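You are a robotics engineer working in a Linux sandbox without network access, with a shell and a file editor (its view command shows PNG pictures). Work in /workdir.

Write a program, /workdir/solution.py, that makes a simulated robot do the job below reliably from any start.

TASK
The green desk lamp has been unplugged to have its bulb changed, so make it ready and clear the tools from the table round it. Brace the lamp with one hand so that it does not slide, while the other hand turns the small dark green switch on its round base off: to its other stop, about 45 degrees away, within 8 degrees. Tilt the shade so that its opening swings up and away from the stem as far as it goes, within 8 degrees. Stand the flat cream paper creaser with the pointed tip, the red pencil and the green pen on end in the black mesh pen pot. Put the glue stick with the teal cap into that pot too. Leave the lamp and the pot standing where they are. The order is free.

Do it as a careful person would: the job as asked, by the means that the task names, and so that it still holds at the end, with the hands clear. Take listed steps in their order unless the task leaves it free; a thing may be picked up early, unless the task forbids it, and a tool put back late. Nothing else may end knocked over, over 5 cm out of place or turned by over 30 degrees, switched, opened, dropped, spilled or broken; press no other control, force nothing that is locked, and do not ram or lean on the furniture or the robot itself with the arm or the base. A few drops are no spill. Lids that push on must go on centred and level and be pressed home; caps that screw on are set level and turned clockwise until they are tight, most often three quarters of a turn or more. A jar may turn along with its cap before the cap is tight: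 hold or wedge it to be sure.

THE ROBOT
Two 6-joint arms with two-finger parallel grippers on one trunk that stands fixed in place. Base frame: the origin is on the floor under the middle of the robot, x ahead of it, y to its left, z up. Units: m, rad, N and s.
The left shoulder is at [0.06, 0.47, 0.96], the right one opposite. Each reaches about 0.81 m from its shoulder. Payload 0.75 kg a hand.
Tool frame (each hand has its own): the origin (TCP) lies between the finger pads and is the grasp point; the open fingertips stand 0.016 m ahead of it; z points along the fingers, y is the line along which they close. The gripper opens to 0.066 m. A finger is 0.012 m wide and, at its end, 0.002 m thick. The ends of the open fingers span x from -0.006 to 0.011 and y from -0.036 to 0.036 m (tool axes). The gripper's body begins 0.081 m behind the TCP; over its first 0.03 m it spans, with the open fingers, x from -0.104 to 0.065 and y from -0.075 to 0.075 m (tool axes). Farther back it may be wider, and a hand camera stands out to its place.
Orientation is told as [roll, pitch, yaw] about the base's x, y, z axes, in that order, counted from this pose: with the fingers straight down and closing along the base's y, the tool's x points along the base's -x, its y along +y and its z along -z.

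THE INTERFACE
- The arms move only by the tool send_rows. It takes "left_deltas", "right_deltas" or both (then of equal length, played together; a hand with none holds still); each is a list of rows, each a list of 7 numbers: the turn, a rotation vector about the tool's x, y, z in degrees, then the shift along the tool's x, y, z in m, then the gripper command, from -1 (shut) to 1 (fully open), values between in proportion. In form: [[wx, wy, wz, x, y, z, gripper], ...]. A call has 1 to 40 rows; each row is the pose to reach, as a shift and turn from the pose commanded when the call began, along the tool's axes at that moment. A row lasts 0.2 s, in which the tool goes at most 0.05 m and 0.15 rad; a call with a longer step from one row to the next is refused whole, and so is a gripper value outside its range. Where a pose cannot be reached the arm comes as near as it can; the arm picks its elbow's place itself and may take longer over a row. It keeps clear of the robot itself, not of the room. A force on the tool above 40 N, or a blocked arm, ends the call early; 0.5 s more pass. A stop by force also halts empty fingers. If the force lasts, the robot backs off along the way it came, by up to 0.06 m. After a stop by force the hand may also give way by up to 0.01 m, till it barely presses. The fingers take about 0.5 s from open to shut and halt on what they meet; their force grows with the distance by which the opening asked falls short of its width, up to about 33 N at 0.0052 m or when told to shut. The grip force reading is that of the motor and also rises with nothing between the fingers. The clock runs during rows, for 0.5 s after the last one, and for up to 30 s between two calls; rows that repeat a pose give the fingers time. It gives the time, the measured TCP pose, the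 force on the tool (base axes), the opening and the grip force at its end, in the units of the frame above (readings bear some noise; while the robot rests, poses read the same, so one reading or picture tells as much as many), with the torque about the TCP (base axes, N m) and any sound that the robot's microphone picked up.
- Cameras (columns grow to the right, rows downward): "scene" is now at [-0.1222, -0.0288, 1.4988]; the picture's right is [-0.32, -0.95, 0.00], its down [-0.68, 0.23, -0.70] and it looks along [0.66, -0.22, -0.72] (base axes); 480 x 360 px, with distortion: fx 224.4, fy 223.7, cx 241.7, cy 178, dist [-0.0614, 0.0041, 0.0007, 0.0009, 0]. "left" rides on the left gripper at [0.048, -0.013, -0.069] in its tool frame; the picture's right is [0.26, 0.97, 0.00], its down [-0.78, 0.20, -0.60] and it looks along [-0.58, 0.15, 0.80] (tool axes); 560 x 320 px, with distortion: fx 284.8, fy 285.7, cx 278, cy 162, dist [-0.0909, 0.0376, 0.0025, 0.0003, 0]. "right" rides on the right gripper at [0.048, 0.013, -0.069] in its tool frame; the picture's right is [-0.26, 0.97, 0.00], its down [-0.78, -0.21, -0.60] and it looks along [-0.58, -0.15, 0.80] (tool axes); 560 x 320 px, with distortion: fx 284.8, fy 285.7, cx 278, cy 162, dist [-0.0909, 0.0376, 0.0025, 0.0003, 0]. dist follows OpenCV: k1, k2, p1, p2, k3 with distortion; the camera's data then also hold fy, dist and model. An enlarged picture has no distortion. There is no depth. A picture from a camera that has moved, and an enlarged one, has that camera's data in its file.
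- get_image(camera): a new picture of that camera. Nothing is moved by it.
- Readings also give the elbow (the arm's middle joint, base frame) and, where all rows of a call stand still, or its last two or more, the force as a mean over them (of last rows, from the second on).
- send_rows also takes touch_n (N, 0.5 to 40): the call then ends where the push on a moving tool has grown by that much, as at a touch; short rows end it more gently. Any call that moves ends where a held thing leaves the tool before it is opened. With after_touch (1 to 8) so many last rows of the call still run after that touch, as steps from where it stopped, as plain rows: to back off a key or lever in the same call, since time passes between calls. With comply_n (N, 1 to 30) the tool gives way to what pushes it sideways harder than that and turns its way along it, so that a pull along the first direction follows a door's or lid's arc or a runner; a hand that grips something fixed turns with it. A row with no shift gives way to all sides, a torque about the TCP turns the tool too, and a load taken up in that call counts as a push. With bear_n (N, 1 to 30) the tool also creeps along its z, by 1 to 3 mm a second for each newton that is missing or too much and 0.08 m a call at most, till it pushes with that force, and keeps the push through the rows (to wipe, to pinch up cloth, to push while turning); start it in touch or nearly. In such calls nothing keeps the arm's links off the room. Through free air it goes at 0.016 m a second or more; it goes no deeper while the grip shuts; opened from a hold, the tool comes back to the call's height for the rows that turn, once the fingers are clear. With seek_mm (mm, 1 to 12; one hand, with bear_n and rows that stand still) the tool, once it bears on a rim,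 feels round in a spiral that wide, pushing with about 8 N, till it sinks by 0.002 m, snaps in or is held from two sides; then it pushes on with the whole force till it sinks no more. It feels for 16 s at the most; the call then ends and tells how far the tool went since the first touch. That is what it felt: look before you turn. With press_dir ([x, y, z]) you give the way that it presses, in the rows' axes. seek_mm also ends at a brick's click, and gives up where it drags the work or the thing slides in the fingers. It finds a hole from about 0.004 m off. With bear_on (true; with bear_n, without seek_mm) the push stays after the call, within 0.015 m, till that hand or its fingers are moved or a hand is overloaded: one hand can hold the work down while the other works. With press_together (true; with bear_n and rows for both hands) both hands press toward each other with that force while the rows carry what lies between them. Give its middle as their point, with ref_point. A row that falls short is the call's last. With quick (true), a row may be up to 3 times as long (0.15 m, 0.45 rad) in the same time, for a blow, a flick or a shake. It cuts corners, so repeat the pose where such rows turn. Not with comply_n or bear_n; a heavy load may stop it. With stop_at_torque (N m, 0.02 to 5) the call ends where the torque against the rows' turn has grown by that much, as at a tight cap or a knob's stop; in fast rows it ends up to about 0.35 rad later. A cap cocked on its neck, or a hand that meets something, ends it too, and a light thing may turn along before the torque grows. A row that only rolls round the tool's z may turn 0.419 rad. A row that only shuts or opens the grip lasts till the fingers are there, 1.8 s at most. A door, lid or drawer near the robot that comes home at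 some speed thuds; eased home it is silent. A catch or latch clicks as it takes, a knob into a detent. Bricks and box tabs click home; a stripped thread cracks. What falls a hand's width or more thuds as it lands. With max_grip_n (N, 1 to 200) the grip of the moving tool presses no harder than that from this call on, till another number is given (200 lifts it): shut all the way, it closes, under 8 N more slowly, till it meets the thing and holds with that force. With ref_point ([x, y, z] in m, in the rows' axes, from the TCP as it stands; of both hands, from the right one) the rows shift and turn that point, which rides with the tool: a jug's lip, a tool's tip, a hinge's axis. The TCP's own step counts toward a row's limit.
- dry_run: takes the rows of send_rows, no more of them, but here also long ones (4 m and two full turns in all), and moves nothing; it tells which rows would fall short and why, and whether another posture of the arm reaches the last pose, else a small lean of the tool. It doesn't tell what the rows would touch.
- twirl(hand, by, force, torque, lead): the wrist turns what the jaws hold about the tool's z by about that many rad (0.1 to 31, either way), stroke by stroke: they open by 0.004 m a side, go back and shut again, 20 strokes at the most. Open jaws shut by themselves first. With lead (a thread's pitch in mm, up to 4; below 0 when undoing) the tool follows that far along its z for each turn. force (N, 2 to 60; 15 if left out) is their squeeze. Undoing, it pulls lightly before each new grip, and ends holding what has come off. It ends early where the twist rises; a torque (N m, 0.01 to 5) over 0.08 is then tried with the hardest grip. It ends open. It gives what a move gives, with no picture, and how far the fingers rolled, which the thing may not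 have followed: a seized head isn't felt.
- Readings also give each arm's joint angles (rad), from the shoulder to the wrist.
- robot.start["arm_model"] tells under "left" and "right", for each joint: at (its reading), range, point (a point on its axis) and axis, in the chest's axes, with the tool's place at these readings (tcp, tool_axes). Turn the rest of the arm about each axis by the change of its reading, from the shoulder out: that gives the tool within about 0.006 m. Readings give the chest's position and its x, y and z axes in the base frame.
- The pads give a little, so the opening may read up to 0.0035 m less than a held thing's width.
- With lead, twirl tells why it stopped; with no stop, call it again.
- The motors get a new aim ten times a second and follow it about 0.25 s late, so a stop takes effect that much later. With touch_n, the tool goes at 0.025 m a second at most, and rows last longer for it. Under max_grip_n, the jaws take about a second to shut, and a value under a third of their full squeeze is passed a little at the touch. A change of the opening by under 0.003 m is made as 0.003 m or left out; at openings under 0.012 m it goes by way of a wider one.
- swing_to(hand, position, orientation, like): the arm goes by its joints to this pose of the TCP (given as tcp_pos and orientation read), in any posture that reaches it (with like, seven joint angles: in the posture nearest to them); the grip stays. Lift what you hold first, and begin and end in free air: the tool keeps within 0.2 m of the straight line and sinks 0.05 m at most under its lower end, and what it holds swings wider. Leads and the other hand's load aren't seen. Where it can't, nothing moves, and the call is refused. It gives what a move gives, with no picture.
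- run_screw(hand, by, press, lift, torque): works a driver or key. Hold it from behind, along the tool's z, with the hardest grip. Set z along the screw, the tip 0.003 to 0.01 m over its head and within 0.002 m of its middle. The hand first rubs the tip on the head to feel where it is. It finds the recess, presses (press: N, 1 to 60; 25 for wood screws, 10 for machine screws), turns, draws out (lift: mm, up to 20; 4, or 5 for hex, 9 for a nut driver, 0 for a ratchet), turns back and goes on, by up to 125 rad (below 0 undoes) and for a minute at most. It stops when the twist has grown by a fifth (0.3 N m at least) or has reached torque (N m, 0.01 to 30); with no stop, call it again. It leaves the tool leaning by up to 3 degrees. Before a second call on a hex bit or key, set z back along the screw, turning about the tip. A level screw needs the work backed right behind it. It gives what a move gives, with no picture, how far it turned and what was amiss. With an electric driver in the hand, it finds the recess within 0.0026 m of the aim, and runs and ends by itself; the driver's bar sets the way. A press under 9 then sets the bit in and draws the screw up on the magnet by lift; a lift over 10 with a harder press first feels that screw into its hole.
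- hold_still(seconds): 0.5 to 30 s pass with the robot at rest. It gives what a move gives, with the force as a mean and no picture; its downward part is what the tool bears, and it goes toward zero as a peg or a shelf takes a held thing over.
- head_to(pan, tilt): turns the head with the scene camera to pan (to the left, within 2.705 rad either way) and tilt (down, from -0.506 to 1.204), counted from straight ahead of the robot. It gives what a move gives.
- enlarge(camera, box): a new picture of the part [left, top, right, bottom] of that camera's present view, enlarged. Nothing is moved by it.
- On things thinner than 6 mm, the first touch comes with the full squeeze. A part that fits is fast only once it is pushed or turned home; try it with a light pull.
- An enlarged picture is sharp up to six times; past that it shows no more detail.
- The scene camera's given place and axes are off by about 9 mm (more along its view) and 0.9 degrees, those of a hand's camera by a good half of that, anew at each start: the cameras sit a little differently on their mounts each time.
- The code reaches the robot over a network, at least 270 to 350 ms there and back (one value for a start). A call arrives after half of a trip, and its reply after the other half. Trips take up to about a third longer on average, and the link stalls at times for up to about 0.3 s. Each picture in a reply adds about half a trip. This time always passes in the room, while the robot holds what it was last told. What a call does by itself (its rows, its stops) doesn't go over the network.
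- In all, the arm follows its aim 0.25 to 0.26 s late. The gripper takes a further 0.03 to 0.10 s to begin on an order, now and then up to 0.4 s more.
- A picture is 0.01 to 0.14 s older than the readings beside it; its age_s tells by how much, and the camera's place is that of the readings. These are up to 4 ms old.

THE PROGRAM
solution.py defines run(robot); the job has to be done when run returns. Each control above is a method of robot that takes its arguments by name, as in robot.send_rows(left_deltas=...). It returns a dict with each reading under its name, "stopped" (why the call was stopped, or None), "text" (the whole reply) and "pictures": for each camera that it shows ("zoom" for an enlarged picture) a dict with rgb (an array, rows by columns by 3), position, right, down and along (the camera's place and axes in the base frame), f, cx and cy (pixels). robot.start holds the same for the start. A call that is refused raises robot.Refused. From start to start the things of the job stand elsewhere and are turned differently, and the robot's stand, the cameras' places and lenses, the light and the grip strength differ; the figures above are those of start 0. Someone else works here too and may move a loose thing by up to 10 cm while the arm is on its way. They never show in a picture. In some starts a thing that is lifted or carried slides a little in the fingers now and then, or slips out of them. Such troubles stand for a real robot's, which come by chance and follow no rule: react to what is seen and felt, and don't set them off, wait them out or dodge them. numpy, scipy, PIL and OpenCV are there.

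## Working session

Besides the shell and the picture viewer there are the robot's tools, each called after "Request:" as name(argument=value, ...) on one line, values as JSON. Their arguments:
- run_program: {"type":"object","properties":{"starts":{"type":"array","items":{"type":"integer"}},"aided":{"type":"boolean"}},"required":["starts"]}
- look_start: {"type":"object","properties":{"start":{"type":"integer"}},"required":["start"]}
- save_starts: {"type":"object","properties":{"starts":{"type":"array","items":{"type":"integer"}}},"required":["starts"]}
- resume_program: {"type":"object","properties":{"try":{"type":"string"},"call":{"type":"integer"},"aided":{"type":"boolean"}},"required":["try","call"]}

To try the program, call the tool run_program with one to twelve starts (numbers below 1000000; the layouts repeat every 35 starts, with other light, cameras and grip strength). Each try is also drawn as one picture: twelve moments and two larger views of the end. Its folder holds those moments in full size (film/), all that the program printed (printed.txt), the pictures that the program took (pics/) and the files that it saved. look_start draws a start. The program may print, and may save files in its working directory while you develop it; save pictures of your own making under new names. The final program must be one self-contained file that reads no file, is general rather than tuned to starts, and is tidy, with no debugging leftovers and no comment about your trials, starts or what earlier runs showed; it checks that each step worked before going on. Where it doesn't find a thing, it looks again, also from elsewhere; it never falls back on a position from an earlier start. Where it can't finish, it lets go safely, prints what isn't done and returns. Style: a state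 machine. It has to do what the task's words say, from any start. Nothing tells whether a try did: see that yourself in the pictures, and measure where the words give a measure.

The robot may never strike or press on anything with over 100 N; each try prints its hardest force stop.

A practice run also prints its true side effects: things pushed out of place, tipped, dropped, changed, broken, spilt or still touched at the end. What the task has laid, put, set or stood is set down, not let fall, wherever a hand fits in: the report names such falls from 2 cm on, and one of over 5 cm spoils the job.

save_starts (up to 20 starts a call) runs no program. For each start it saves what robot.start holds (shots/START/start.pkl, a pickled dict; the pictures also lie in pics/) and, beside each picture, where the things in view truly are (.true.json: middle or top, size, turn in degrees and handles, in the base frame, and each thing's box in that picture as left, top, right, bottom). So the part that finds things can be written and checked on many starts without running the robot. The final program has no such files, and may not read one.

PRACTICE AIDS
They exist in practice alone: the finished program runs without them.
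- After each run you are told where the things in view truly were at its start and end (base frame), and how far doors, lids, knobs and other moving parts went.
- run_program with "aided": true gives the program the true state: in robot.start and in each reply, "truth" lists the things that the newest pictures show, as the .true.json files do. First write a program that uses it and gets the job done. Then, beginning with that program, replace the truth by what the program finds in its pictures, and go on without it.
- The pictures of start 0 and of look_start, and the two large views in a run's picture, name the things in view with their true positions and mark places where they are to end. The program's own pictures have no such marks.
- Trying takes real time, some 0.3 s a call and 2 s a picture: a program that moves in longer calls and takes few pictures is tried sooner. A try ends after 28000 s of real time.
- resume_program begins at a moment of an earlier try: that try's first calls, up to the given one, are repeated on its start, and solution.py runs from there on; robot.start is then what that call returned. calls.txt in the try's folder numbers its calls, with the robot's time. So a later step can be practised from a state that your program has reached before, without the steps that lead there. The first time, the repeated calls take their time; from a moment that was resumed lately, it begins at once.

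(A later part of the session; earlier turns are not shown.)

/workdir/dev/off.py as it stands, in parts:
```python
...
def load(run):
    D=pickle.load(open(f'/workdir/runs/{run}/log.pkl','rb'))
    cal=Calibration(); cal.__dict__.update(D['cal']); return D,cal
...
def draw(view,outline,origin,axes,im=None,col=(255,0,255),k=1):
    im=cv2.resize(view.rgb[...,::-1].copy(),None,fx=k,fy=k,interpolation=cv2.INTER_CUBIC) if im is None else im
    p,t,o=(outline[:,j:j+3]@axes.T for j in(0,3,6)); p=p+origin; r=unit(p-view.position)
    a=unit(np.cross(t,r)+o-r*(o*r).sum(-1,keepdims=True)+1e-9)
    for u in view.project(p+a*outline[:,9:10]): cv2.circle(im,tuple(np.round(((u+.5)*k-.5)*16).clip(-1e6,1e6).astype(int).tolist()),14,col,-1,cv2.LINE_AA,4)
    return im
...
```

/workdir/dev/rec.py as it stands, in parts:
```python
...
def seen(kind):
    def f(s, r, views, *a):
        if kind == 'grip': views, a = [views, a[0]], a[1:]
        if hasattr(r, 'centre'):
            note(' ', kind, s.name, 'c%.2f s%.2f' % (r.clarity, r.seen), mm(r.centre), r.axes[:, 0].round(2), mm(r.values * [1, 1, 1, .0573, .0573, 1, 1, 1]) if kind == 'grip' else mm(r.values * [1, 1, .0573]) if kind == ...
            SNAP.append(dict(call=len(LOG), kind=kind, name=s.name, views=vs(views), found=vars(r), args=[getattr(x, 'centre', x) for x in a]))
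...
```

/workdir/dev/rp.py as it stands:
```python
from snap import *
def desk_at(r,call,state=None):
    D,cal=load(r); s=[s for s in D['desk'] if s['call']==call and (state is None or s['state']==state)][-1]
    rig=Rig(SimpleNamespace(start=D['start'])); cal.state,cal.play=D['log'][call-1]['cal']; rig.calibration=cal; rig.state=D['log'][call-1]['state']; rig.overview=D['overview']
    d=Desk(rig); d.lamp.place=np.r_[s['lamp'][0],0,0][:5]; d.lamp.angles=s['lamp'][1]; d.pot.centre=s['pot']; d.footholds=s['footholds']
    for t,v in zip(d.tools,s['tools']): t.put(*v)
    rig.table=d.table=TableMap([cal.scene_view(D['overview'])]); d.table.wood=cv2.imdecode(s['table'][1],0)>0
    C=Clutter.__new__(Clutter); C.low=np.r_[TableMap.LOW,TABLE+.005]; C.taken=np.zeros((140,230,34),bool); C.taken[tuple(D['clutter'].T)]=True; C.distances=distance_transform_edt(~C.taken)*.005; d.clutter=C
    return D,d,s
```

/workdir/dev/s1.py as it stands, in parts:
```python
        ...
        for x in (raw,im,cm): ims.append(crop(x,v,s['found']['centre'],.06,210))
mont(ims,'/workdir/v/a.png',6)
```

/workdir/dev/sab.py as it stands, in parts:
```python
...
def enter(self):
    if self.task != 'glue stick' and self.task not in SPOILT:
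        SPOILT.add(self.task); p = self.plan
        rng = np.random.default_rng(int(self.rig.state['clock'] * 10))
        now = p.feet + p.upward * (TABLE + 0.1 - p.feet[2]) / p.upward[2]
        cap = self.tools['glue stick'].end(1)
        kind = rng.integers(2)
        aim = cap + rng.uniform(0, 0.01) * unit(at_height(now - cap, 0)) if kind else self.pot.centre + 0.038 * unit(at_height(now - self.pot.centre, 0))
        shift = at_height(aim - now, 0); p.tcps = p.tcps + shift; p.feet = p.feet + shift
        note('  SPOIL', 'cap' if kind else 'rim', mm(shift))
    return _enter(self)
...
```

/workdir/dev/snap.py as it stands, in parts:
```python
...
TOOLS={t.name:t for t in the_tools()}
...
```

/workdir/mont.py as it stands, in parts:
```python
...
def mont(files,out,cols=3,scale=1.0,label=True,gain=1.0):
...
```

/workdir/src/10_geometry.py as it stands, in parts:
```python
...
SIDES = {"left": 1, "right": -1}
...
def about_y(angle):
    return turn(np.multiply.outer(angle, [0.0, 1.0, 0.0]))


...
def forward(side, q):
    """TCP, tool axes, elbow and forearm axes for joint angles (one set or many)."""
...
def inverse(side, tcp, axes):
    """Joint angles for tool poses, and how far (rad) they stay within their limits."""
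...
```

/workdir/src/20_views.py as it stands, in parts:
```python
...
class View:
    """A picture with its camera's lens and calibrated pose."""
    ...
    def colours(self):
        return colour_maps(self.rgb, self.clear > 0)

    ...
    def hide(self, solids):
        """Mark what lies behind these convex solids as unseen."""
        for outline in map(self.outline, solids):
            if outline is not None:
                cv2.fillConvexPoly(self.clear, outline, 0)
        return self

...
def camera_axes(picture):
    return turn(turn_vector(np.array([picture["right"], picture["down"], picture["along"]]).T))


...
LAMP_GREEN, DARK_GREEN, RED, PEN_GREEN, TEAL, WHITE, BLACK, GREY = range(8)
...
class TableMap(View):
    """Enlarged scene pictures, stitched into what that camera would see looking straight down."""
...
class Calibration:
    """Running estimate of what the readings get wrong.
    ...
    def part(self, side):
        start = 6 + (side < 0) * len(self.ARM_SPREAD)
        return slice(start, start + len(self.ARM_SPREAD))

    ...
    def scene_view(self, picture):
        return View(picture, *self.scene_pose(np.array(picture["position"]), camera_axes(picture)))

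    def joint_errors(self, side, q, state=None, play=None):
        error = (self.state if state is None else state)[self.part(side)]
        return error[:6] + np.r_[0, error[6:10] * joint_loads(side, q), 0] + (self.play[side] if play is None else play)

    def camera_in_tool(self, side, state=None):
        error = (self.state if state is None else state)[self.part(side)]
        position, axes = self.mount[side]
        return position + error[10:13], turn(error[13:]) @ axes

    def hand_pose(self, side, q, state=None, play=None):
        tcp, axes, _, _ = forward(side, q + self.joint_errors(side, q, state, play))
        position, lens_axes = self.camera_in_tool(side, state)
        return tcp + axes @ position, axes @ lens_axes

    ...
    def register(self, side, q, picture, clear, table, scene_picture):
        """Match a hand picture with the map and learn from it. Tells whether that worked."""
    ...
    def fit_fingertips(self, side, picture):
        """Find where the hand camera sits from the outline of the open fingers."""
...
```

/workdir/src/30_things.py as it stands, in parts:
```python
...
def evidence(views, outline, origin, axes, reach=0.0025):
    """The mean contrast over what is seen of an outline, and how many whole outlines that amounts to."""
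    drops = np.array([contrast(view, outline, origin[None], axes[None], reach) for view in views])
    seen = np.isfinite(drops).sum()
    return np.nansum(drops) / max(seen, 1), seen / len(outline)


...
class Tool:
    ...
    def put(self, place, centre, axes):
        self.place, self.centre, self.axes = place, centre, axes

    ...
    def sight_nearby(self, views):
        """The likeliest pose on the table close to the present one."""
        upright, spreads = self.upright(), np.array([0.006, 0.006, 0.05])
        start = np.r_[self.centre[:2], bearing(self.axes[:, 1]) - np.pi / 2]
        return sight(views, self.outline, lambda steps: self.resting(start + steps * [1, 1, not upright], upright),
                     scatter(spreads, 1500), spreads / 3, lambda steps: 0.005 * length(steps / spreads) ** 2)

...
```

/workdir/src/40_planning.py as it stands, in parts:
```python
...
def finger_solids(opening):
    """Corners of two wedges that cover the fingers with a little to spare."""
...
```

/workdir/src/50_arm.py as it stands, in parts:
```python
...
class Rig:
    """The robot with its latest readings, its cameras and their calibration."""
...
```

```bash
cd /workdir && cat src/60_plans.py
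```

```text
# ---------------------------------------------------------------- planning the steps

ATTITUDES = np.r_[leaning(0.0, 0.0, np.radians(np.arange(0, 360, 15))),
                  leaning(*np.radians(combinations(np.arange(0, 360, 15), np.arange(15, 106, 15),
                                                   np.arange(0, 360, 22.5))))]
YAWS = np.radians(np.arange(0, 360, 20))
# The shut fingers' ends, finely, for working out where they touch a thing.
PUSHER = np.array([(3.5 - 0.08 * depth + way * (3 - 0.09 * depth), 0, 16 - depth, 1.6 + 0.38 * depth)
                   for depth in np.arange(1.5, 28, 2.5) for way in (-1, 1)]) / 1000
# Where along the part to push, how far the aim may be off, how far to go past the stop,
# and pairs of an offset along the hinge and how far the fingers reach past the aim.
PUSHES = {"switch": (0.029, 0.0035, np.radians(9), [(0, 0.002), (0, 0.011)]),
          "shade": (0.085, 0.007, np.radians(4), [(offset, 0.002) for offset in (-0.03, -0.015, 0, 0.015, 0.03)])}
# How far back the hand waits.
HOVER = 0.055
# By how much the fingers are wider than a thing when they come, when they come where room is short, and when they go.
COMING, SQUEEZING_IN, GOING = 0.021, 0.008, 0.014


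class Plan(SimpleNamespace):
    """A way for one arm: at least the arm, joint angles q of its main poses, and its merit."""


def best_plans(arm, q, merits, count=1, **more):
    """The best few ways that differ from each other."""
    order, plans = np.argsort(-merits)[:np.isfinite(merits).sum()], []
    while len(order) and len(plans) < count:
        k = order[0]
        plans.append(Plan(arm=arm, q=q[k], merit=merits[k], **{name: values[k] for name, values in more.items()}))
        order = order[travel(q[order, -1], q[k, -1]) > 0.06]
    return plans


def best_of(plans, failure):
    if not plans:
        raise Trouble(failure)
    return max(plans, key=lambda plan: plan.merit)


def hand_for(grip, centre, tool_axes):
    """The hand's pose that has a tool at this pose, raised if the fingertips would be in the table."""
    axes = tool_axes @ np.swapaxes(grip[1], -1, -2)
    tcp = centre - np.einsum("...ij,...j->...i", axes, grip[0])
    lowest = tcp[..., 2] + (axes[..., 2, :] @ FINGERTIP_CORNERS.T).min(-1)
    return tcp + np.multiply.outer(np.maximum(TABLE - lowest, 0), UP), axes


class Desk:
    """What is known of the things on the table, and the plans that follow from it."""

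    def __init__(self, rig):
        self.rig, self.arms = rig, list(rig.arms.values())
        self.lamp, self.pot, self.tools = Lamp(), Pot(), the_tools()
        self.table, self.clutter = None, None
        # Points that are known to be on the table, and the cells of its map where a hand's camera has seen bare wood.
        self.footholds, self.bare = np.zeros((0, 3)), False

    def other(self, arm):
        return self.arms[1 - self.arms.index(arm)]

    def tool_cones(self, place, but=None):
        return [cone for tool in self.tools if tool.place == place and tool is not but for cone in tool.cones()]

    def note_surroundings(self, hand_views):
        """Keep what the first pictures tell of the table and of the things that are no part of the job."""
        tools = self.tool_cones("table")
        known = self.lamp.cones() + self.pot.cones() + tools
        self.clutter = Clutter([self.table] + hand_views, known, self.lamp.frame()[0])
        self.footholds = np.array([end for cone in known for end in cone[:2] if end[2] < TABLE + 0.015])
        for image, seen in (view.resample(self.table.points) for view in hand_views):
            self.bare = self.bare | (seen & wooden(image, warmth=1.55))
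        background = self.table.unmasked().hide([cone_corners(*cone) for cone in grown(tools, 0.008)])
        for tool in self.tools:
            tool.background = background if tool.place else None

    def space(self, arm, opening=None, tool=None, grip=None, lamp=None, targets=(), touching=False, alone=False):
        """The room for an arm. A tool is left out of it, and is carried if its pose in the grip is given.

        If touching, the fingertips and that tool may touch the table; they may always touch the targets.
        If alone, the other arm will be out of the way. Till the clutter is known, all things get a wide berth,
        and a wider one till the cameras are calibrated.
        """
        hand = hand_balls(arm.side, arm.opening() if opening is None else opening)
        carried = hand if grip is None else np.r_[hand, tool.balls(*grip)]
        cones = (self.lamp.cones() if lamp is None else lamp) + self.tool_cones("table", tool)
        if not self.clutter:
            cones = grown(cones, 0.04 if all(self.rig.calibration.matches.values()) else 0.1)
        obstacles = solids(cones) + [self.pot.wall_distance, platform_distance]
        obstacles += [self.other(arm).distance()] * (not alone) + [table_distance] * (not touching)
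        doubts = solids(self.tool_cones("pot", tool))
        doubts += [self.clutter.distance if self.clutter else lambda points: points[..., 2] - TABLE - Clutter.HEIGHT]
        working = np.r_[hand[:, 2] > -0.015, np.ones(len(carried) - len(hand), bool)]
        return Space(arm.side, carried, obstacles, solids(targets) + [table_distance] * touching, doubts, working)

    def plan_look(self, arm, target, distance, direction):
        """A posture from which the hand's camera sees a point, about along a direction."""
        position, lens_axes = self.rig.calibration.camera_in_tool(arm.side)
        rays = ATTITUDES @ lens_axes @ unit([0.0, -0.2, 1])
        tcps = target - distance * rays - ATTITUDES @ position
        strain = travel(inverse(arm.side, tcps, ATTITUDES)[0], HOME)
        bonus = 5 * rays @ unit(direction) - strain
        q, merits = judge(arm.side, tcps[:, None], ATTITUDES[:, None], [self.space(arm, MAX_OPENING)], bonus, 400)
        return best_of(best_plans(arm, q, merits), "there is no place to look from")

    def hidden(self, arm, q, points):
        """The share of these points that the arm in each posture hides from the scene camera."""
        centres, radii = arm_balls(arm.side, q, body_balls(arm.side))
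        offsets = centres - self.rig.table.position
        along = offsets @ unit(points - self.rig.table.position).T
        return (length(offsets)[..., None] ** 2 - along ** 2 < radii[:, None] ** 2).any(1).mean(1)

    # The lamp

    def brace_plans(self, arm, part):
        """Ways to take the stem between the fingers, out of the part's way: low for the switch, high for the shade."""
        origin, lamp_axes = self.lamp.frame()
        heights, towards, tilt, roll = combinations(np.arange(0.08, 0.24, 0.025), np.radians(np.arange(0, 360, 12)),
                                                    np.radians([50, 60, 70, 80, 90]), [0, np.pi])
        stem = np.stack([np.interp(1000 * heights, Lamp.STEM[:, 2], column) for column in Lamp.STEM.T], -1) / 1000
        axes = leaning(towards, tilt, roll)
        tcps = origin + stem @ lamp_axes.T - axes @ [0.0035, 0, 0.002]
        tcps = np.stack([tcps - back * axes[..., 2] for back in (HOVER, HOVER / 2, 0)], 1)
        swept = [cone for angle in np.linspace(0, self.lamp.angles[part], 3, endpoint=False)
                 for cone in self.lamp.part_cones(part, angle)]
        space = self.space(arm, 0.045, lamp=self.lamp.cones() + swept)
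        q, merits = judge(arm.side, tcps, axes[:, None], [space] * 3, {"switch": -6, "shade": 8}[part] * heights)
        return best_plans(arm, q, merits, 40, tcps=tcps, axes=axes)

    def touch_points(self, part, angle, axes, offsets, overlaps):
        """TCPs at which shut fingers, coming from behind, just touch a part at an angle; and the way they push."""
        pivot, part_axes = self.lamp.part_frame(part, angle)
        hinge = self.lamp.hinge(part)
        way = unit(np.cross(part_axes[:, 2], hinge))
        aims = pivot + PUSHES[part][0] * part_axes[:, 2] + offsets @ [hinge, np.cross(hinge, way)]
        tcps = aims - axes @ FINGERTIP + overlaps[:, None] * axes[..., 2] - 0.08 * way
        tips, surfaces = PUSHER[:, :3] @ np.swapaxes(axes, 1, 2), solids(self.lamp.part_cones(part, angle))
        for _ in range(12):
            gap = np.min([surface(tcps[:, None] + tips) - PUSHER[:, 3] for surface in surfaces], (0, 2))
            tcps = tcps + gap[:, None] * way
        return tcps, way

    def push_path(self, part, axes, offsets, overlaps, count):
        """TCPs from a hover to just behind a part, and on with it to its stop."""
        angles = np.linspace(self.lamp.angles[part], -PUSHES[part][2], count)
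        touches, ways = zip(*[self.touch_points(part, angle, axes, offsets, overlaps) for angle in angles])
        behind = touches[0] - 2 * PUSHES[part][1] * ways[0]
        return np.stack([behind - HOVER * axes[..., 2], behind, *touches], 1), angles

    def push_plans(self, arm, part):
        """Ways to push a part to its stop that meet it squarely and forgive a small error of aim."""
        reach, error, _, aims = PUSHES[part]
        pivot, part_axes = self.lamp.part_frame(part)
        attitudes = ATTITUDES[inverse(arm.side, pivot + reach * part_axes[:, 2], ATTITUDES)[1] > -0.15]
        attitude, aim = combinations(np.arange(len(attitudes)), np.arange(len(aims)))
        axes, offsets, overlaps = attitudes[attitude], np.array(aims)[aim] * [1, 0], np.array(aims)[aim, 1]
        tcps, angles = self.push_path(part, axes, offsets, overlaps, 3)
        other_part = "shade" if part == "switch" else "switch"
        rest = self.lamp.base_cones() + self.lamp.stem_cones() + self.lamp.part_cones(other_part)
        spaces = [self.space(arm, 0.0, lamp=rest, targets=self.lamp.part_cones(part, angle))
                  for angle in np.r_[angles[[0, 0]], angles]]
        q, merits = judge(arm.side, tcps, axes[:, None], spaces, most=4000)
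        alive = np.flatnonzero(np.isfinite(merits))
        slopes = []
        for k, angle in enumerate(angles):
            for miss in error * np.array([(1, 0), (-1, 0), (0, 1), (0, -1)]):
                moved, way = self.touch_points(part, angle, axes[alive], offsets[alive] + miss, overlaps[alive])
                slopes.append(np.abs((moved - tcps[alive, k + 2]) @ way) / error)
        merits[alive] -= np.where(np.max(slopes, 0) < 2, 1.5 * np.max(slopes, 0) + 2.5 * np.mean(slopes, 0), np.inf)
        return best_plans(arm, q, merits, 25, axes=axes, offsets=offsets, overlaps=overlaps)

    def plan_braced_push(self, part):
        """A way for one arm to hold the lamp and one for the other to push the part."""
        pairs = []
        for arm in self.arms:
            holder = self.other(arm)
            pushes = self.push_plans(arm, part)
            for brace in self.brace_plans(holder, part) if pushes else []:
                centres, radii = arm_balls(holder.side, brace.q[-1:], hand_balls(holder.side, 0.012))
                for push in pushes:
                    balls = arm_balls(arm.side, push.q, hand_balls(arm.side, 0.0))
                    gap = (balls_distance(centres[0], radii, balls[0]) - balls[1]).min() - 0.012
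                    if gap > LEAST_GAP:
                        pairs.append(Plan(brace=brace, push=push,
                                          merit=0.6 * brace.merit + push.merit + merit(1.0, gap)))
        return best_of(pairs, f"the hands can't get at the {part} together")

    # The tools

    def grips(self, tool):
        """Poses in the hand that a tool can be taken with as it stands or lies, and a bonus for each."""
        centre, axes = (part[0] for part in tool.resting(np.zeros((1, 3)), tool.upright()))
        if tool.upright():
            towards, tilt, roll = combinations(np.radians(np.arange(0, 360, 15)), np.radians([0, 15, 30]), [0, np.pi])
            hand_axes = leaning(towards, tilt, roll)
            tcps = centre + (tool.length - tool.width) / 2 * UP - hand_axes @ [0.0035, 0, 0.008]
        else:
            hold, tilt, roll = combinations(tool.holds, np.radians([-45, -30, -15, 0, 15, 30, 45]), [0, np.pi])
            hand_axes = leaning(0 * tilt, tilt, roll)
            tcps = centre + np.outer(hold, [1, 0, 0]) - hand_axes @ PADS
            tcps[:, 2] = TABLE + max(0.0, tool.thickness / 2 - 0.007) - (hand_axes[:, 2] @ FINGERTIP_CORNERS.T).min(1)
        return relative(tcps, hand_axes, centre, axes), -0.5 * np.abs(tilt)

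    def table_ways(self, arm, tool, grip, centre, tool_axes, bonus, slack=COMING):
        """Ways from a hover down to a tool on the table and up with it, for many grips or for many poses."""
        tcps, axes = hand_for(grip, centre, tool_axes)
        back = -HOVER * axes[..., 2]
        tcps = np.stack([tcps + back, tcps + back / 2, tcps, tcps + 0.03 * UP, tcps + 0.06 * UP], 1)
        spaces = [self.space(arm, tool.width + slack, tool, touching=True, alone=True)] * 3
        spaces += [self.space(arm, tool.width, tool, alone=True)] * 2
        return judge(arm.side, tcps, axes[:, None], spaces, bonus)

    def plan_lift(self, arm, tool, grip):
        """Steps that take a gripped tool up, first sideways if the cord hangs over it or the table's edge is near."""
        tcp, axes = arm.pose()
        slides = np.r_[[np.zeros(3)], ring(0.005 * UP, 0.02, 8), ring(0.005 * UP, 0.04, 8)]
        tcps = tcp + slides[:, None] * np.c_[[0.6, 1, 1, 1, 1]] + np.outer([0, 0, 0.02, 0.04, 0.06], UP)
        space = self.space(arm, None, tool, grip, touching=True)
        q, merits = judge(arm.side, tcps, axes, [space] * 5, -18 * length(slides))
        best = np.argmax(merits - 0.3 * self.drop_risk(arm, grip, q[:, -1]))
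        return [slides[best], 0.055 * UP] if best else [0.06 * UP]

    def mouth_gap(self, tool, feet, upward, across):
        """By how much a tool's foot, coming down to these places, misses the rim and the tops of the pot's tools."""
        edges = feet + np.multiply.outer([-0.5, 0, 0.5], (tool.width - tool.thickness) * across)

        def miss(point):
            return length(edges + upward * (point[2] - feet[:, 2:]) / upward[:, 2:] - point)

        gaps = [Pot.MOUTH - miss(self.pot.centre + Pot.HEIGHT * UP)]
        gaps += [miss(other.end(1)) - other.thickness / 2 for other in self.tools if other.place == "pot"]
        return np.min(gaps, (0, 1)) - tool.thickness / 2

    def insert_plans(self, arm, tool, grip, finely=False, drop=0.005, near=None):
        """The best way to lower a held tool into the pot, the end that is farther from the fingers first."""
        down = grip[1][:, 0] * np.sign((grip[0] - PADS) @ grip[1][:, 0])
        foot = grip[0] + tool.length / 2 * down
        rings = ((0.0, 1), (0.009, 6), (0.018, 12), (0.025, 12)) if finely else ((0.0, 1), (0.018, 6))
        places = np.concatenate([ring(0, radius, count) for radius, count in rings])
        leans = np.r_[[np.eye(3)], turn(ring(0, 0.16, 6))] if finely else np.eye(3)[None]
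        place, lean, spin = combinations(np.arange(len(places)), np.arange(len(leans)),
                                         np.radians(np.arange(0, 360, 15)))
        axes = leans[lean] @ about_z(spin) @ Rotation.align_vectors(-UP, down)[0].as_matrix()
        feet, upward = self.pot.centre + places[place] + (Pot.FLOOR + drop) * UP, leans[lean][..., 2]
        heights = np.array([Pot.HEIGHT + 0.022, Pot.HEIGHT - 0.016 - drop, 0.04, 0])
        tcps = (feet - axes @ foot)[:, None] + heights[:, None] * upward[:, None]
        tcps = np.concatenate([tcps, tcps[:, -1:], tcps[:, -1:] + 0.04 * unit(UP - axes[:, None, :, 2])], 1)
        hovers = inverse(arm.side, tcps[:, 0], axes)[0]
        watched = np.concatenate([ring(self.pot.centre + z * UP, 0.03, 4) for z in (0.02, 0.1, 0.15)])
        bonus = -2 * self.hidden(arm, hovers, watched)
        if tool.stands:
            bonus += 1.6 * ramp(length(places[place]), 0, 0.018) - 1.0 - 0.5 * (lean > 0)
        else:
            bonus += 2 * (upward * axes[..., 2])[:, :2].sum(1)
            bonus -= 5 * ramp(self.mouth_gap(tool, feet, upward, axes @ grip[1][:, 1]), 0.012, 0) ** 2
        if near is not None:
            bonus -= 6 * travel(hovers, near)
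        spaces = [self.space(arm, tool.width, tool, grip, touching=True)] * 4
        spaces += [self.space(arm, tool.width + GOING, tool)] * 2
        q, merits = judge(arm.side, tcps, axes[:, None], spaces, bonus, 1200)
        return best_plans(arm, q, merits - 30 * drop, tcps=tcps, axes=axes, feet=feet, upward=upward)

    def gentlest_insert(self, arm, tool, grip, **options):
        """Ways into the pot that set the tool on its floor, or else as near to it as the fingers can get."""
        for drop in (0.005, 0.017, 0.035)[:1 + 2 * tool.stands]:
            plans = self.insert_plans(arm, tool, grip, drop=drop, **options)
            if plans:
                break
        return plans

    def inward(self, points):
        """How far points are behind the table's front edge, which is only known to be before where things have lain."""
        ahead = points[..., None, :] - self.footholds
        return (ahead[..., 0] - 0.06 * np.abs(ahead[..., 1])).max(-1) + 0.015

    def drop_risk(self, arm, grip, q):
        """How bad it would be to lose a held tool in these postures: best is low and well behind the table's edge."""
        tcp, axes, _, _ = forward(arm.side, q)
        centre = tcp + axes @ grip[0]
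        return 8 * ramp(self.inward(centre), 0.13, 0.0) ** 2 + 2 * ramp(centre[..., 2] - TABLE, 0.08, 0.3)

    def free_poses(self, tool):
        """Poses for a tool on bare wood, with a bonus for plain view and for room to the edge and to other things."""
        trials = np.array(combinations(np.arange(0.24, 0.66, 0.025), np.arange(-0.4, 0.42, 0.025), YAWS)).T
        centres, axes = tool.resting(trials, tool.upright())
        points = centres[:, None] + np.linspace(-0.5, 0.5, 7)[:, None] * tool.length * axes[:, None, :, 0]
        cells = tuple(np.moveaxis(self.table.cell(points), -1, 0))
        own = self.table.unmasked().hide([cone_corners(*cone) for cone in grown(tool.cones(), 0.008)])
        in_view = self.table.wood | (own.clear == 0)
        bare = cv2.morphologyEx((in_view | self.bare).astype(np.uint8), cv2.MORPH_CLOSE, np.ones((7, 7), np.uint8))
        others = solids(self.lamp.cones() + self.pot.cones() + self.tool_cones("table", tool))
        room = [PIXEL * cv2.distanceTransform(bare, cv2.DIST_L2, 3)[cells], self.inward(points)]
        room += [distance(points) for distance in others]
        room = np.min(room, (0, 2)) - tool.width / 2
        bonus = 25 * (np.minimum(room, 0.05) - 0.05) - 2 * (1 - in_view[cells].mean(1))
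        return centres[room > 0.012], axes[room > 0.012], bonus[room > 0.012]

    def plan_put_down(self, arm, tool, grip, takers=()):
        """A way to lay a held tool down: nearby, or where one of the takers (arm, grip, merit) can go on with it."""
        centres, axes, bonus = self.free_poses(tool)
        if takers:
            onward = np.max([self.table_ways(taker, tool, its_grip, centres, axes, bonus)[1] + worth
                             for taker, its_grip, worth in takers], 0)
            bonus = onward.reshape(-1, len(YAWS)).max(1).repeat(len(YAWS)) if tool.upright() else onward
        else:
            bonus = bonus - 5 * length(centres - arm.pose()[0])
        q, merits = self.table_ways(arm, tool, grip, centres, axes, bonus)
        return best_plans(arm, q, merits, centre=centres, tool_axes=axes)

    def plan_grasp(self, tool):
        """A grasp from which the tool can go into the pot; its takers are those who do that if this arm can't."""
        (grip_centres, grip_axes), bonus = self.grips(tool)
        grips = list(zip(grip_centres, grip_axes))
        direct, grasps, takers = [], [], []
        for arm in self.arms:
            known = {}
            worth = np.full(len(grips), -np.inf)
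            for k, grip in enumerate(grips if length(self.pot.centre - shoulder(arm.side)) < 0.85 else []):
                key = tuple(np.round(np.r_[500 * grip[0], 20 * grip[1][:, 0]]).astype(int))
                if key not in known:
                    known[key] = max([plan.merit for plan in self.gentlest_insert(arm, tool, grip)], default=-np.inf)
                worth[k] = known[key]
            for slack, cost in ((COMING, 0), (SQUEEZING_IN, 2.5)):
                q, merits = self.table_ways(arm, tool, (grip_centres, grip_axes), tool.centre, tool.axes,
                                            bonus - cost, slack)
                more = {"grip": grips, "opening": [tool.width + slack] * len(grips), "takers": [()] * len(grips)}
                direct += best_plans(arm, q, merits + worth, **more)
                grasps += best_plans(arm, q, merits, 3, **more)
            best_by_tilt = [np.where(bonus == level, worth, -np.inf).argmax()
                            for level in np.unique(bonus[np.isfinite(worth)])]
            takers += [(arm, grips[k], worth[k] + bonus[k]) for k in best_by_tilt]
        if takers and max([plan.merit for plan in direct], default=0) < 3:
            for grasp in sorted(grasps, key=lambda plan: -plan.merit)[:6]:
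                direct += [Plan(**dict(vars(grasp), takers=takers, merit=min(grasp.merit, 3) + put.merit - 7.5))
                           for put in self.plan_put_down(grasp.arm, tool, grasp.grip, takers)]
        return best_of(direct, f"there is no way to get the {tool.name} into the pot")
```

```bash
cd /workdir/dev && cat > k1.py <<'E'
from rp import *
import json
D,cal=load('029_start241')
d='/workdir/runs/027_start241/pics/'
def P(n):
    p=json.load(open(d+n+'.json')); p['rgb']=cv2.imread(d+n+'.png')[...,::-1].copy(); return p
rig=Rig(SimpleNamespace(start=D['start'])); rig.calibration=cal; rig.overview=P('007_scene')
T=TableMap([cal.scene_view(P('%03d_zoom'%k)) for k in range(8,16)])
glue=TOOLS['glue stick']; ims=[]
state,info=cal.state.copy(),cal.information.copy()
for h,z in (('062_right','063_zoom'),('074_right','075_zoom'),('085_right','086_zoom'),('351_right','352_zoom')):
    cal.state,cal.information=state.copy(),info.copy()
    p=P(h); mp,ma=cal.mount[-1]; ax=camera_axes(p)@ma.T; tcp=np.array(p['position'])-ax@mp
    q,room=inverse(-1,tcp,ax)
    clear=View(p,*cal.camera_in_tool(-1)).hide(finger_solids(0.046)).clear
    b=cal.hand_pose(-1,q)[0]
    ok=cal.register(-1,q,p,clear,T,rig.overview)
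    hand=View(p,*cal.hand_pose(-1,q),clear); scene=cal.scene_view(P(z))
    glue.put('table',np.array([.395,-.213,.7985]),about_y(-np.pi/2))
    f=glue.sight_nearby([hand,hand,scene])
    print(h,'q',q,'reg',ok,1000*(hand.position-b),'c%.2f s%.2f'%(f.clarity,f.seen),f.centre,'hand',np.array(evidence([hand],glue.outline,f.centre,f.axes)),'scene',np.array(evidence([scene],glue.outline,f.centre,f.axes)))
    for V in ([hand],[scene]):
        g=glue.sight_nearby(V); print('    alone c%.2f s%.2f'%(g.clarity,g.seen),g.centre)
    ims+= [draw(hand,glue.outline,f.centre,f.axes), cv2.cvtColor((np.nan_to_num(hand.colours[WHITE])*255).astype(np.uint8),cv2.COLOR_GRAY2BGR), cv2.cvtColor((np.nan_to_num(hand.colours[TEAL])*255).astype(np.uint8),cv2.COLOR_GRAY2BGR)]
mont(ims,'/workdir/v/a.png',3)
E
python3 k1.py
```

```text
062_right q [ 0.43   0.691  1.351  0.156  1.32  -2.4  ] reg True [ 1.369  0.349 -2.337] c0.65 s3.00 [ 0.396 -0.211  0.798] hand [0.629 1.   ] scene [0.68 1.  ]
    alone c0.61 s1.00 [ 0.395 -0.211  0.798]
    alone c0.68 s1.00 [ 0.396 -0.212  0.798]
074_right q [ 0.434  0.688  1.351  0.158  1.322 -2.401] reg True [ 0.481  0.356 -0.436] c0.64 s3.00 [ 0.395 -0.211  0.798] hand [0.611 1.   ] scene [0.701 1.   ]
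    alone c0.60 s1.00 [ 0.395 -0.211  0.798]
    alone c0.69 s1.00 [ 0.396 -0.212  0.798]
085_right q [ 0.43   0.69   1.348  0.159  1.319 -2.4  ] reg True [ 0.521  0.319 -0.26 ] c0.65 s3.00 [ 0.395 -0.211  0.798] hand [0.626 1.   ] scene [0.706 1.   ]
    alone c0.62 s1.00 [ 0.396 -0.211  0.798]
    alone c0.70 s1.00 [ 0.396 -0.212  0.798]
351_right q [ 0.43   0.687  1.348  0.158  1.324 -2.398] reg True [ 0.514  0.159 -0.612] c0.64 s3.00 [ 0.396 -0.211  0.798] hand [0.621 1.   ] scene [0.683 1.   ]
    alone c0.61 s1.00 [ 0.395 -0.211  0.798]
    alone c0.69 s1.00 [ 0.396 -0.212  0.798]
```

View /workdir/v/a.png

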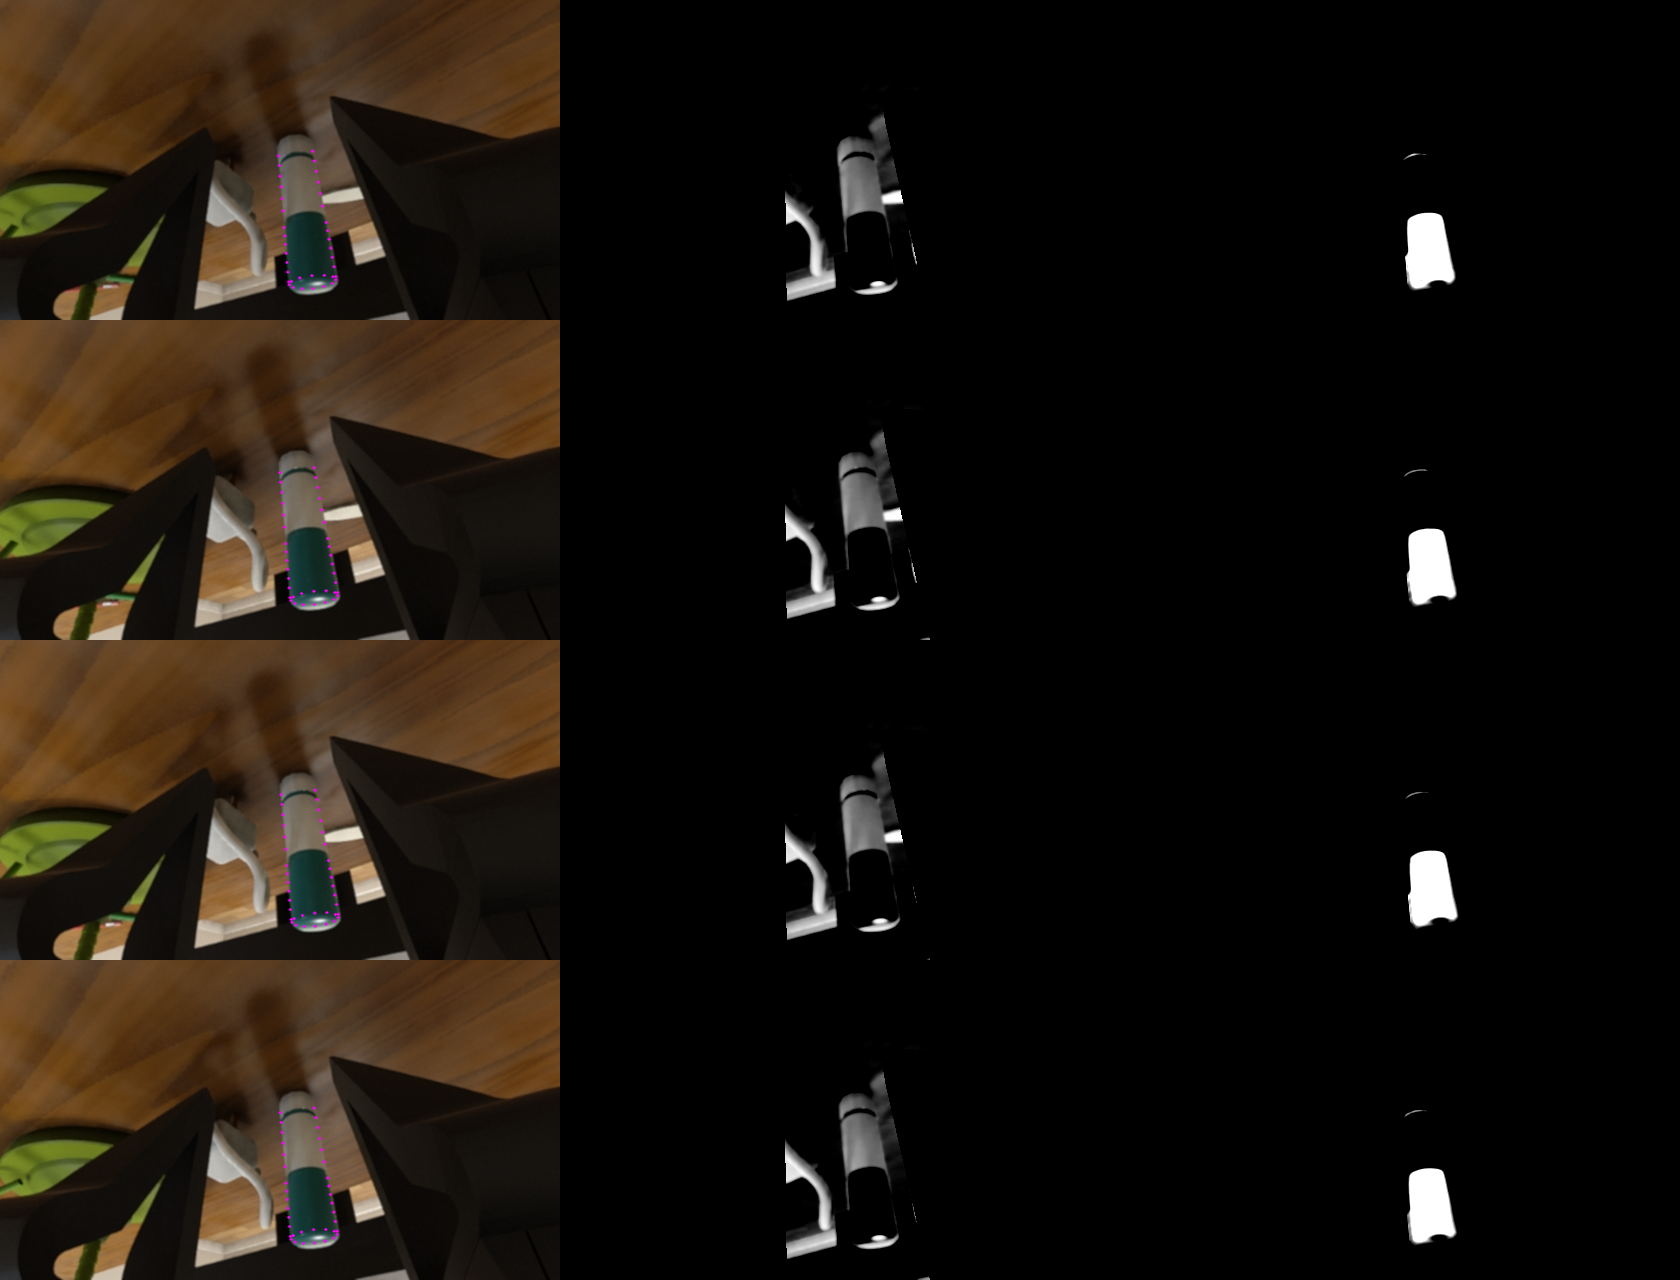

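```bash
cd /workdir/dev && sed -n 1,25p ../runs/029_start241/notes.txt | cut -c1-140; grep look ../runs/029_start241/notes.txt | head -12; sed -n 17,46p ../runs/027_start241/calls.txt | tr '\n' ';'; cat > k2.py <<'E'
from rp import *
import json,os
run=sys.argv[1]
D,good=load('029_start241')
d=f'/workdir/runs/{run}/pics/'
def P(n):
    p=json.load(open(d+n+'.json')); p['rgb']=cv2.imread(d+n+'.png')[...,::-1].copy(); return p
names=sorted(f[:-4] for f in os.listdir(d) if f.endswith('png') and not f.startswith('000'))
cal=Calibration(); cal.mount=good.mount; ov=P(names[0])
T=TableMap([cal.scene_view(P(n)) for n in names[1:11]])
done=set(); k=0
for n in names:
    h=n[4:]
    if h not in SIDES: continue
    s=SIDES[h]; p=P(n); mp,ma=cal.mount[s]; ax=camera_axes(p)@ma.T; tcp=np.array(p['position'])-ax@mp
    q,room=inverse(s,tcp,ax)
    if s not in done: cal.fit_fingertips(s,p); done.add(s); print(n,'fingertips',1000*cal.state[cal.part(s)][10:],'good',1000*good.state[cal.part(s)][10:]); continue
    k+=1
    clear=View(p,*cal.camera_in_tool(s)).hide(finger_solids(0.066 if k<7 else .04)).clear
    b=forward(s,q+cal.joint_errors(s,q))[0]
    ok=cal.register(s,q,p,clear,T,ov); a=forward(s,q+cal.joint_errors(s,q))[0]
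    g=forward(s,q+good.joint_errors(s,q,play=np.zeros(6)))[0]
    print(n,ok,'step',(1000*(a-b)).round(1),'vs good',(1000*(a-g)).round(1),'scene',(1000*(cal.state[:6]-good.state[:6])).round(1))
    if k>int(sys.argv[2]): break
E
python3 k2.py 027_start241 22
```

```text
#0 == calibrate None t0 cpu1 mb86
#1     l [301,471,1157] miss [0,1,0] F5 n2
#3     r [300,-470,1158] miss [0,0,0] F4 n2
#17     l [333,324,962] miss [-2,0,-4] F3 n2
#19   look 1 True [-8,-4,2]
#20     l [302,470,1156] miss [1,0,-1] F5 n2
#21     r [335,-325,961] miss [-2,0,-4] F4 n2
#23   look -1 True [2,8,0]
#24     r [301,-471,1156] miss [0,-1,-2] F4 n2
#28     l [445,142,952] miss [0,-1,-1] F3 n2
#29   look 1 True [-2,0,6]
#31     l [269,60,953] miss [0,0,0] F5 n6
#32   look 1 True [3,-1,2]
#34     l [302,472,1158] miss [1,2,0] F6 n4
#35     r [431,-121,957] miss [0,0,0] F4 n2
#36   look -1 True [-2,1,-3]
#38     r [327,-88,957] miss [1,0,-1] F7 n5
#39   look -1 True [-3,2,-3]
#41     r [300,-468,1157] miss [-1,2,0] F3 n3
#45   measure shade True 33.76 0.10
#45   pot True [463,154,750] [0.227 1.   ] T[463,152,799] y88 t0
#45   table glue stick c0.75 s1.00 [395,-213,798] [0. 0. 1.]  T[394,-216,798] y-139 t0
#45   inpot glue stick c0.10 s1.00 [454,145,802] [-0.15 -0.05  0.99]  T[394,-216,798] y-139 t0
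#45   table pen c0.91 s1.00 [305,115,755] [-0.94 -0.35  0.  ]  T[303,115,755] y-160 t0
#45   inpot pen c0.18 s1.00 [456,148,813] [ 0.52  0.21 -0.83]  T[303,115,755] y-160 t0
#19   look 1 True [-8,-4,2]
#23   look -1 True [2,8,0]
#29   look 1 True [-2,0,6]
#32   look 1 True [3,-1,2]
#36   look -1 True [-2,1,-3]
#39   look -1 True [-3,2,-3]
#48   look -1 True [1,0,0]
#56   look -1 True [0,0,0]
#59   look -1 True [-1,0,-1]
#72   look 1 True [0,2,1]
#78   look 1 True [0,0,0]
#82   look 1 True [0,-1,-2]
17 20.4 s send_rows;18 20.7 s get_image;19 21.7 s get_image;20 27.6 s send_rows;21 31.5 s send_rows;22 31.8 s get_image;23 33.1 s get_image;24 39.3 s send_rows;25 39.6 s enlarge;26 40.1 s enlarge;27 40.7 s enlarge;28 53.7 s send_rows;29 54.0 s get_image;30 64.6 s send_rows;31 72.2 s send_rows;32 72.5 s get_image;33 82.9 s send_rows;34 85.1 s send_rows;35 91.7 s send_rows;36 92.0 s get_image;37 102.3 s send_rows;38 106.5 s send_rows;39 106.8 s get_image;40 116.4 s send_rows;41 118.4 s send_rows;42 118.7 s enlarge;43 119.1 s enlarge;44 119.9 s enlarge;45 144.1 s enlarge;46 163.8 s send_rows;020_left fingertips [-8.444  0.507  1.504  0.044 -0.536  0.032] good [ -8.342  -0.548   1.271 -10.224   2.649  -3.675]
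021_left True step [-8.4 -4.1  2. ] vs good [-2.8 -5.  -2.2] scene [-7.4  8.3  0.1 -0.7 15.9 16.8]
025_right fingertips [ 2.232  3.213 -4.956 -0.202 -0.096 -0.156] good [  3.659   3.633  -5.386   1.862 -10.387   0.324]
026_right True step [1.1 8.4 0.9] vs good [0.1 1.  0.6] scene [-3.6 -0.1  5.4 -1.3  6.1  4.2]
035_left True step [-0.7 -1.3  5.8] vs good [-0.9 -5.   0.5] scene [ 1.1 -0.5  0.4 -0.8  3.5  1.8]
040_left True step [3.5 1.2 2.8] vs good [ 1.1 -3.1  3.6] scene [-2.  -0.  -1.9 -0.3  3.9  2.6]
046_right True step [ 1.5  0.1 -3.5] vs good [ 1.5 -0.5  2.1] scene [-0.8  0.3 -0.4  0.5  1.9  1.8]
050_right True step [-1.8 -0.3 -1.1] vs good [ 0.3 -0.5  1.4] scene [-1.1  0.7  0.3  0.1  2.4  2.7]
062_right True step [ 0.8 -0.2 -1.7] vs good [ 0.6 -0.7 -0.8] scene [-1.2  0.4  2.  -0.9  1.7  2.4]
074_right True step [-0.4  0.6 -0. ] vs good [ 0.2 -0.  -0.8] scene [-1.9  0.2  2.4 -1.5  2.3  2.3]
085_right True step [-0.2  0.2 -0.1] vs good [ 0.   0.1 -1. ] scene [-1.8  0.2  2.6 -1.6  2.1  2.4]
097_left False step [0. 0. 0.] vs good [-0.5 -3.   0.4] scene [-1.8  0.2  2.6 -1.6  2.1  2.4]
107_right True step [-1.   0.5 -1.3] vs good [-1.   0.7 -2.5] scene [-2.5 -0.8  1.5 -1.5  2.1  1.3]
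120_right True step [-0.3  0.6 -0.4] vs good [-1.4  1.3 -3. ] scene [-1.8 -0.9  1.9 -2.1  1.9  1.2]
133_left True step [-1.7  0.2  0. ] vs good [-1.1 -1.2  0.1] scene [-0.5 -0.4  1.8 -1.7  1.   0.8]
141_right False step [0. 0. 0.] vs good [-1.9  1.8 -1.7] scene [-0.5 -0.4  1.8 -1.7  1.   0.8]
155_right False step [0. 0. 0.] vs good [-2.   2.  -1.7] scene [-0.5 -0.4  1.8 -1.7  1.   0.8]
169_left True step [ 1.1 -1.9  2.4] vs good [ 0.4 -1.2  1.1] scene [-1.  -0.1  0.9 -1.6  0.8  0.1]
186_left True step [-2.   1.4 -1.8] vs good [-1.5  0.  -0.3] scene [ 0.1  0.6  1.1 -1.5 -0.  -1.2]
194_left False step [0. 0. 0.] vs good [-1.5 -0.1 -0.2] scene [ 0.1  0.6  1.1 -1.5 -0.  -1.2]
198_left True step [-0.8  0.4 -6. ] vs good [-2.5 -0.7 -5.8] scene [ 0.4 -0.1  2.3 -5.  -2.3 -6. ]
203_left True step [-0.4 -1.1  4.3] vs good [-3.5 -1.6 -1.4] scene [-0.  -0.3  1.9 -4.7 -1.6 -5.2]
206_left True step [ 0.2  0.2 -0. ] vs good [-3.7 -1.4 -1.2] scene [-0.4 -0.5  1.8 -4.4 -0.7 -4.2]
214_left True step [-0.4  0.8 -1.1] vs good [-2.6 -0.6 -2.2] scene [-0.6 -0.6  1.5 -4.2 -0.4 -3.8]
223_right True step [2.2 0.9 1.4] vs good [0.5 1.6 0.2] scene [-0.7 -0.8  1.1 -4.2 -0.3 -3.9]
```

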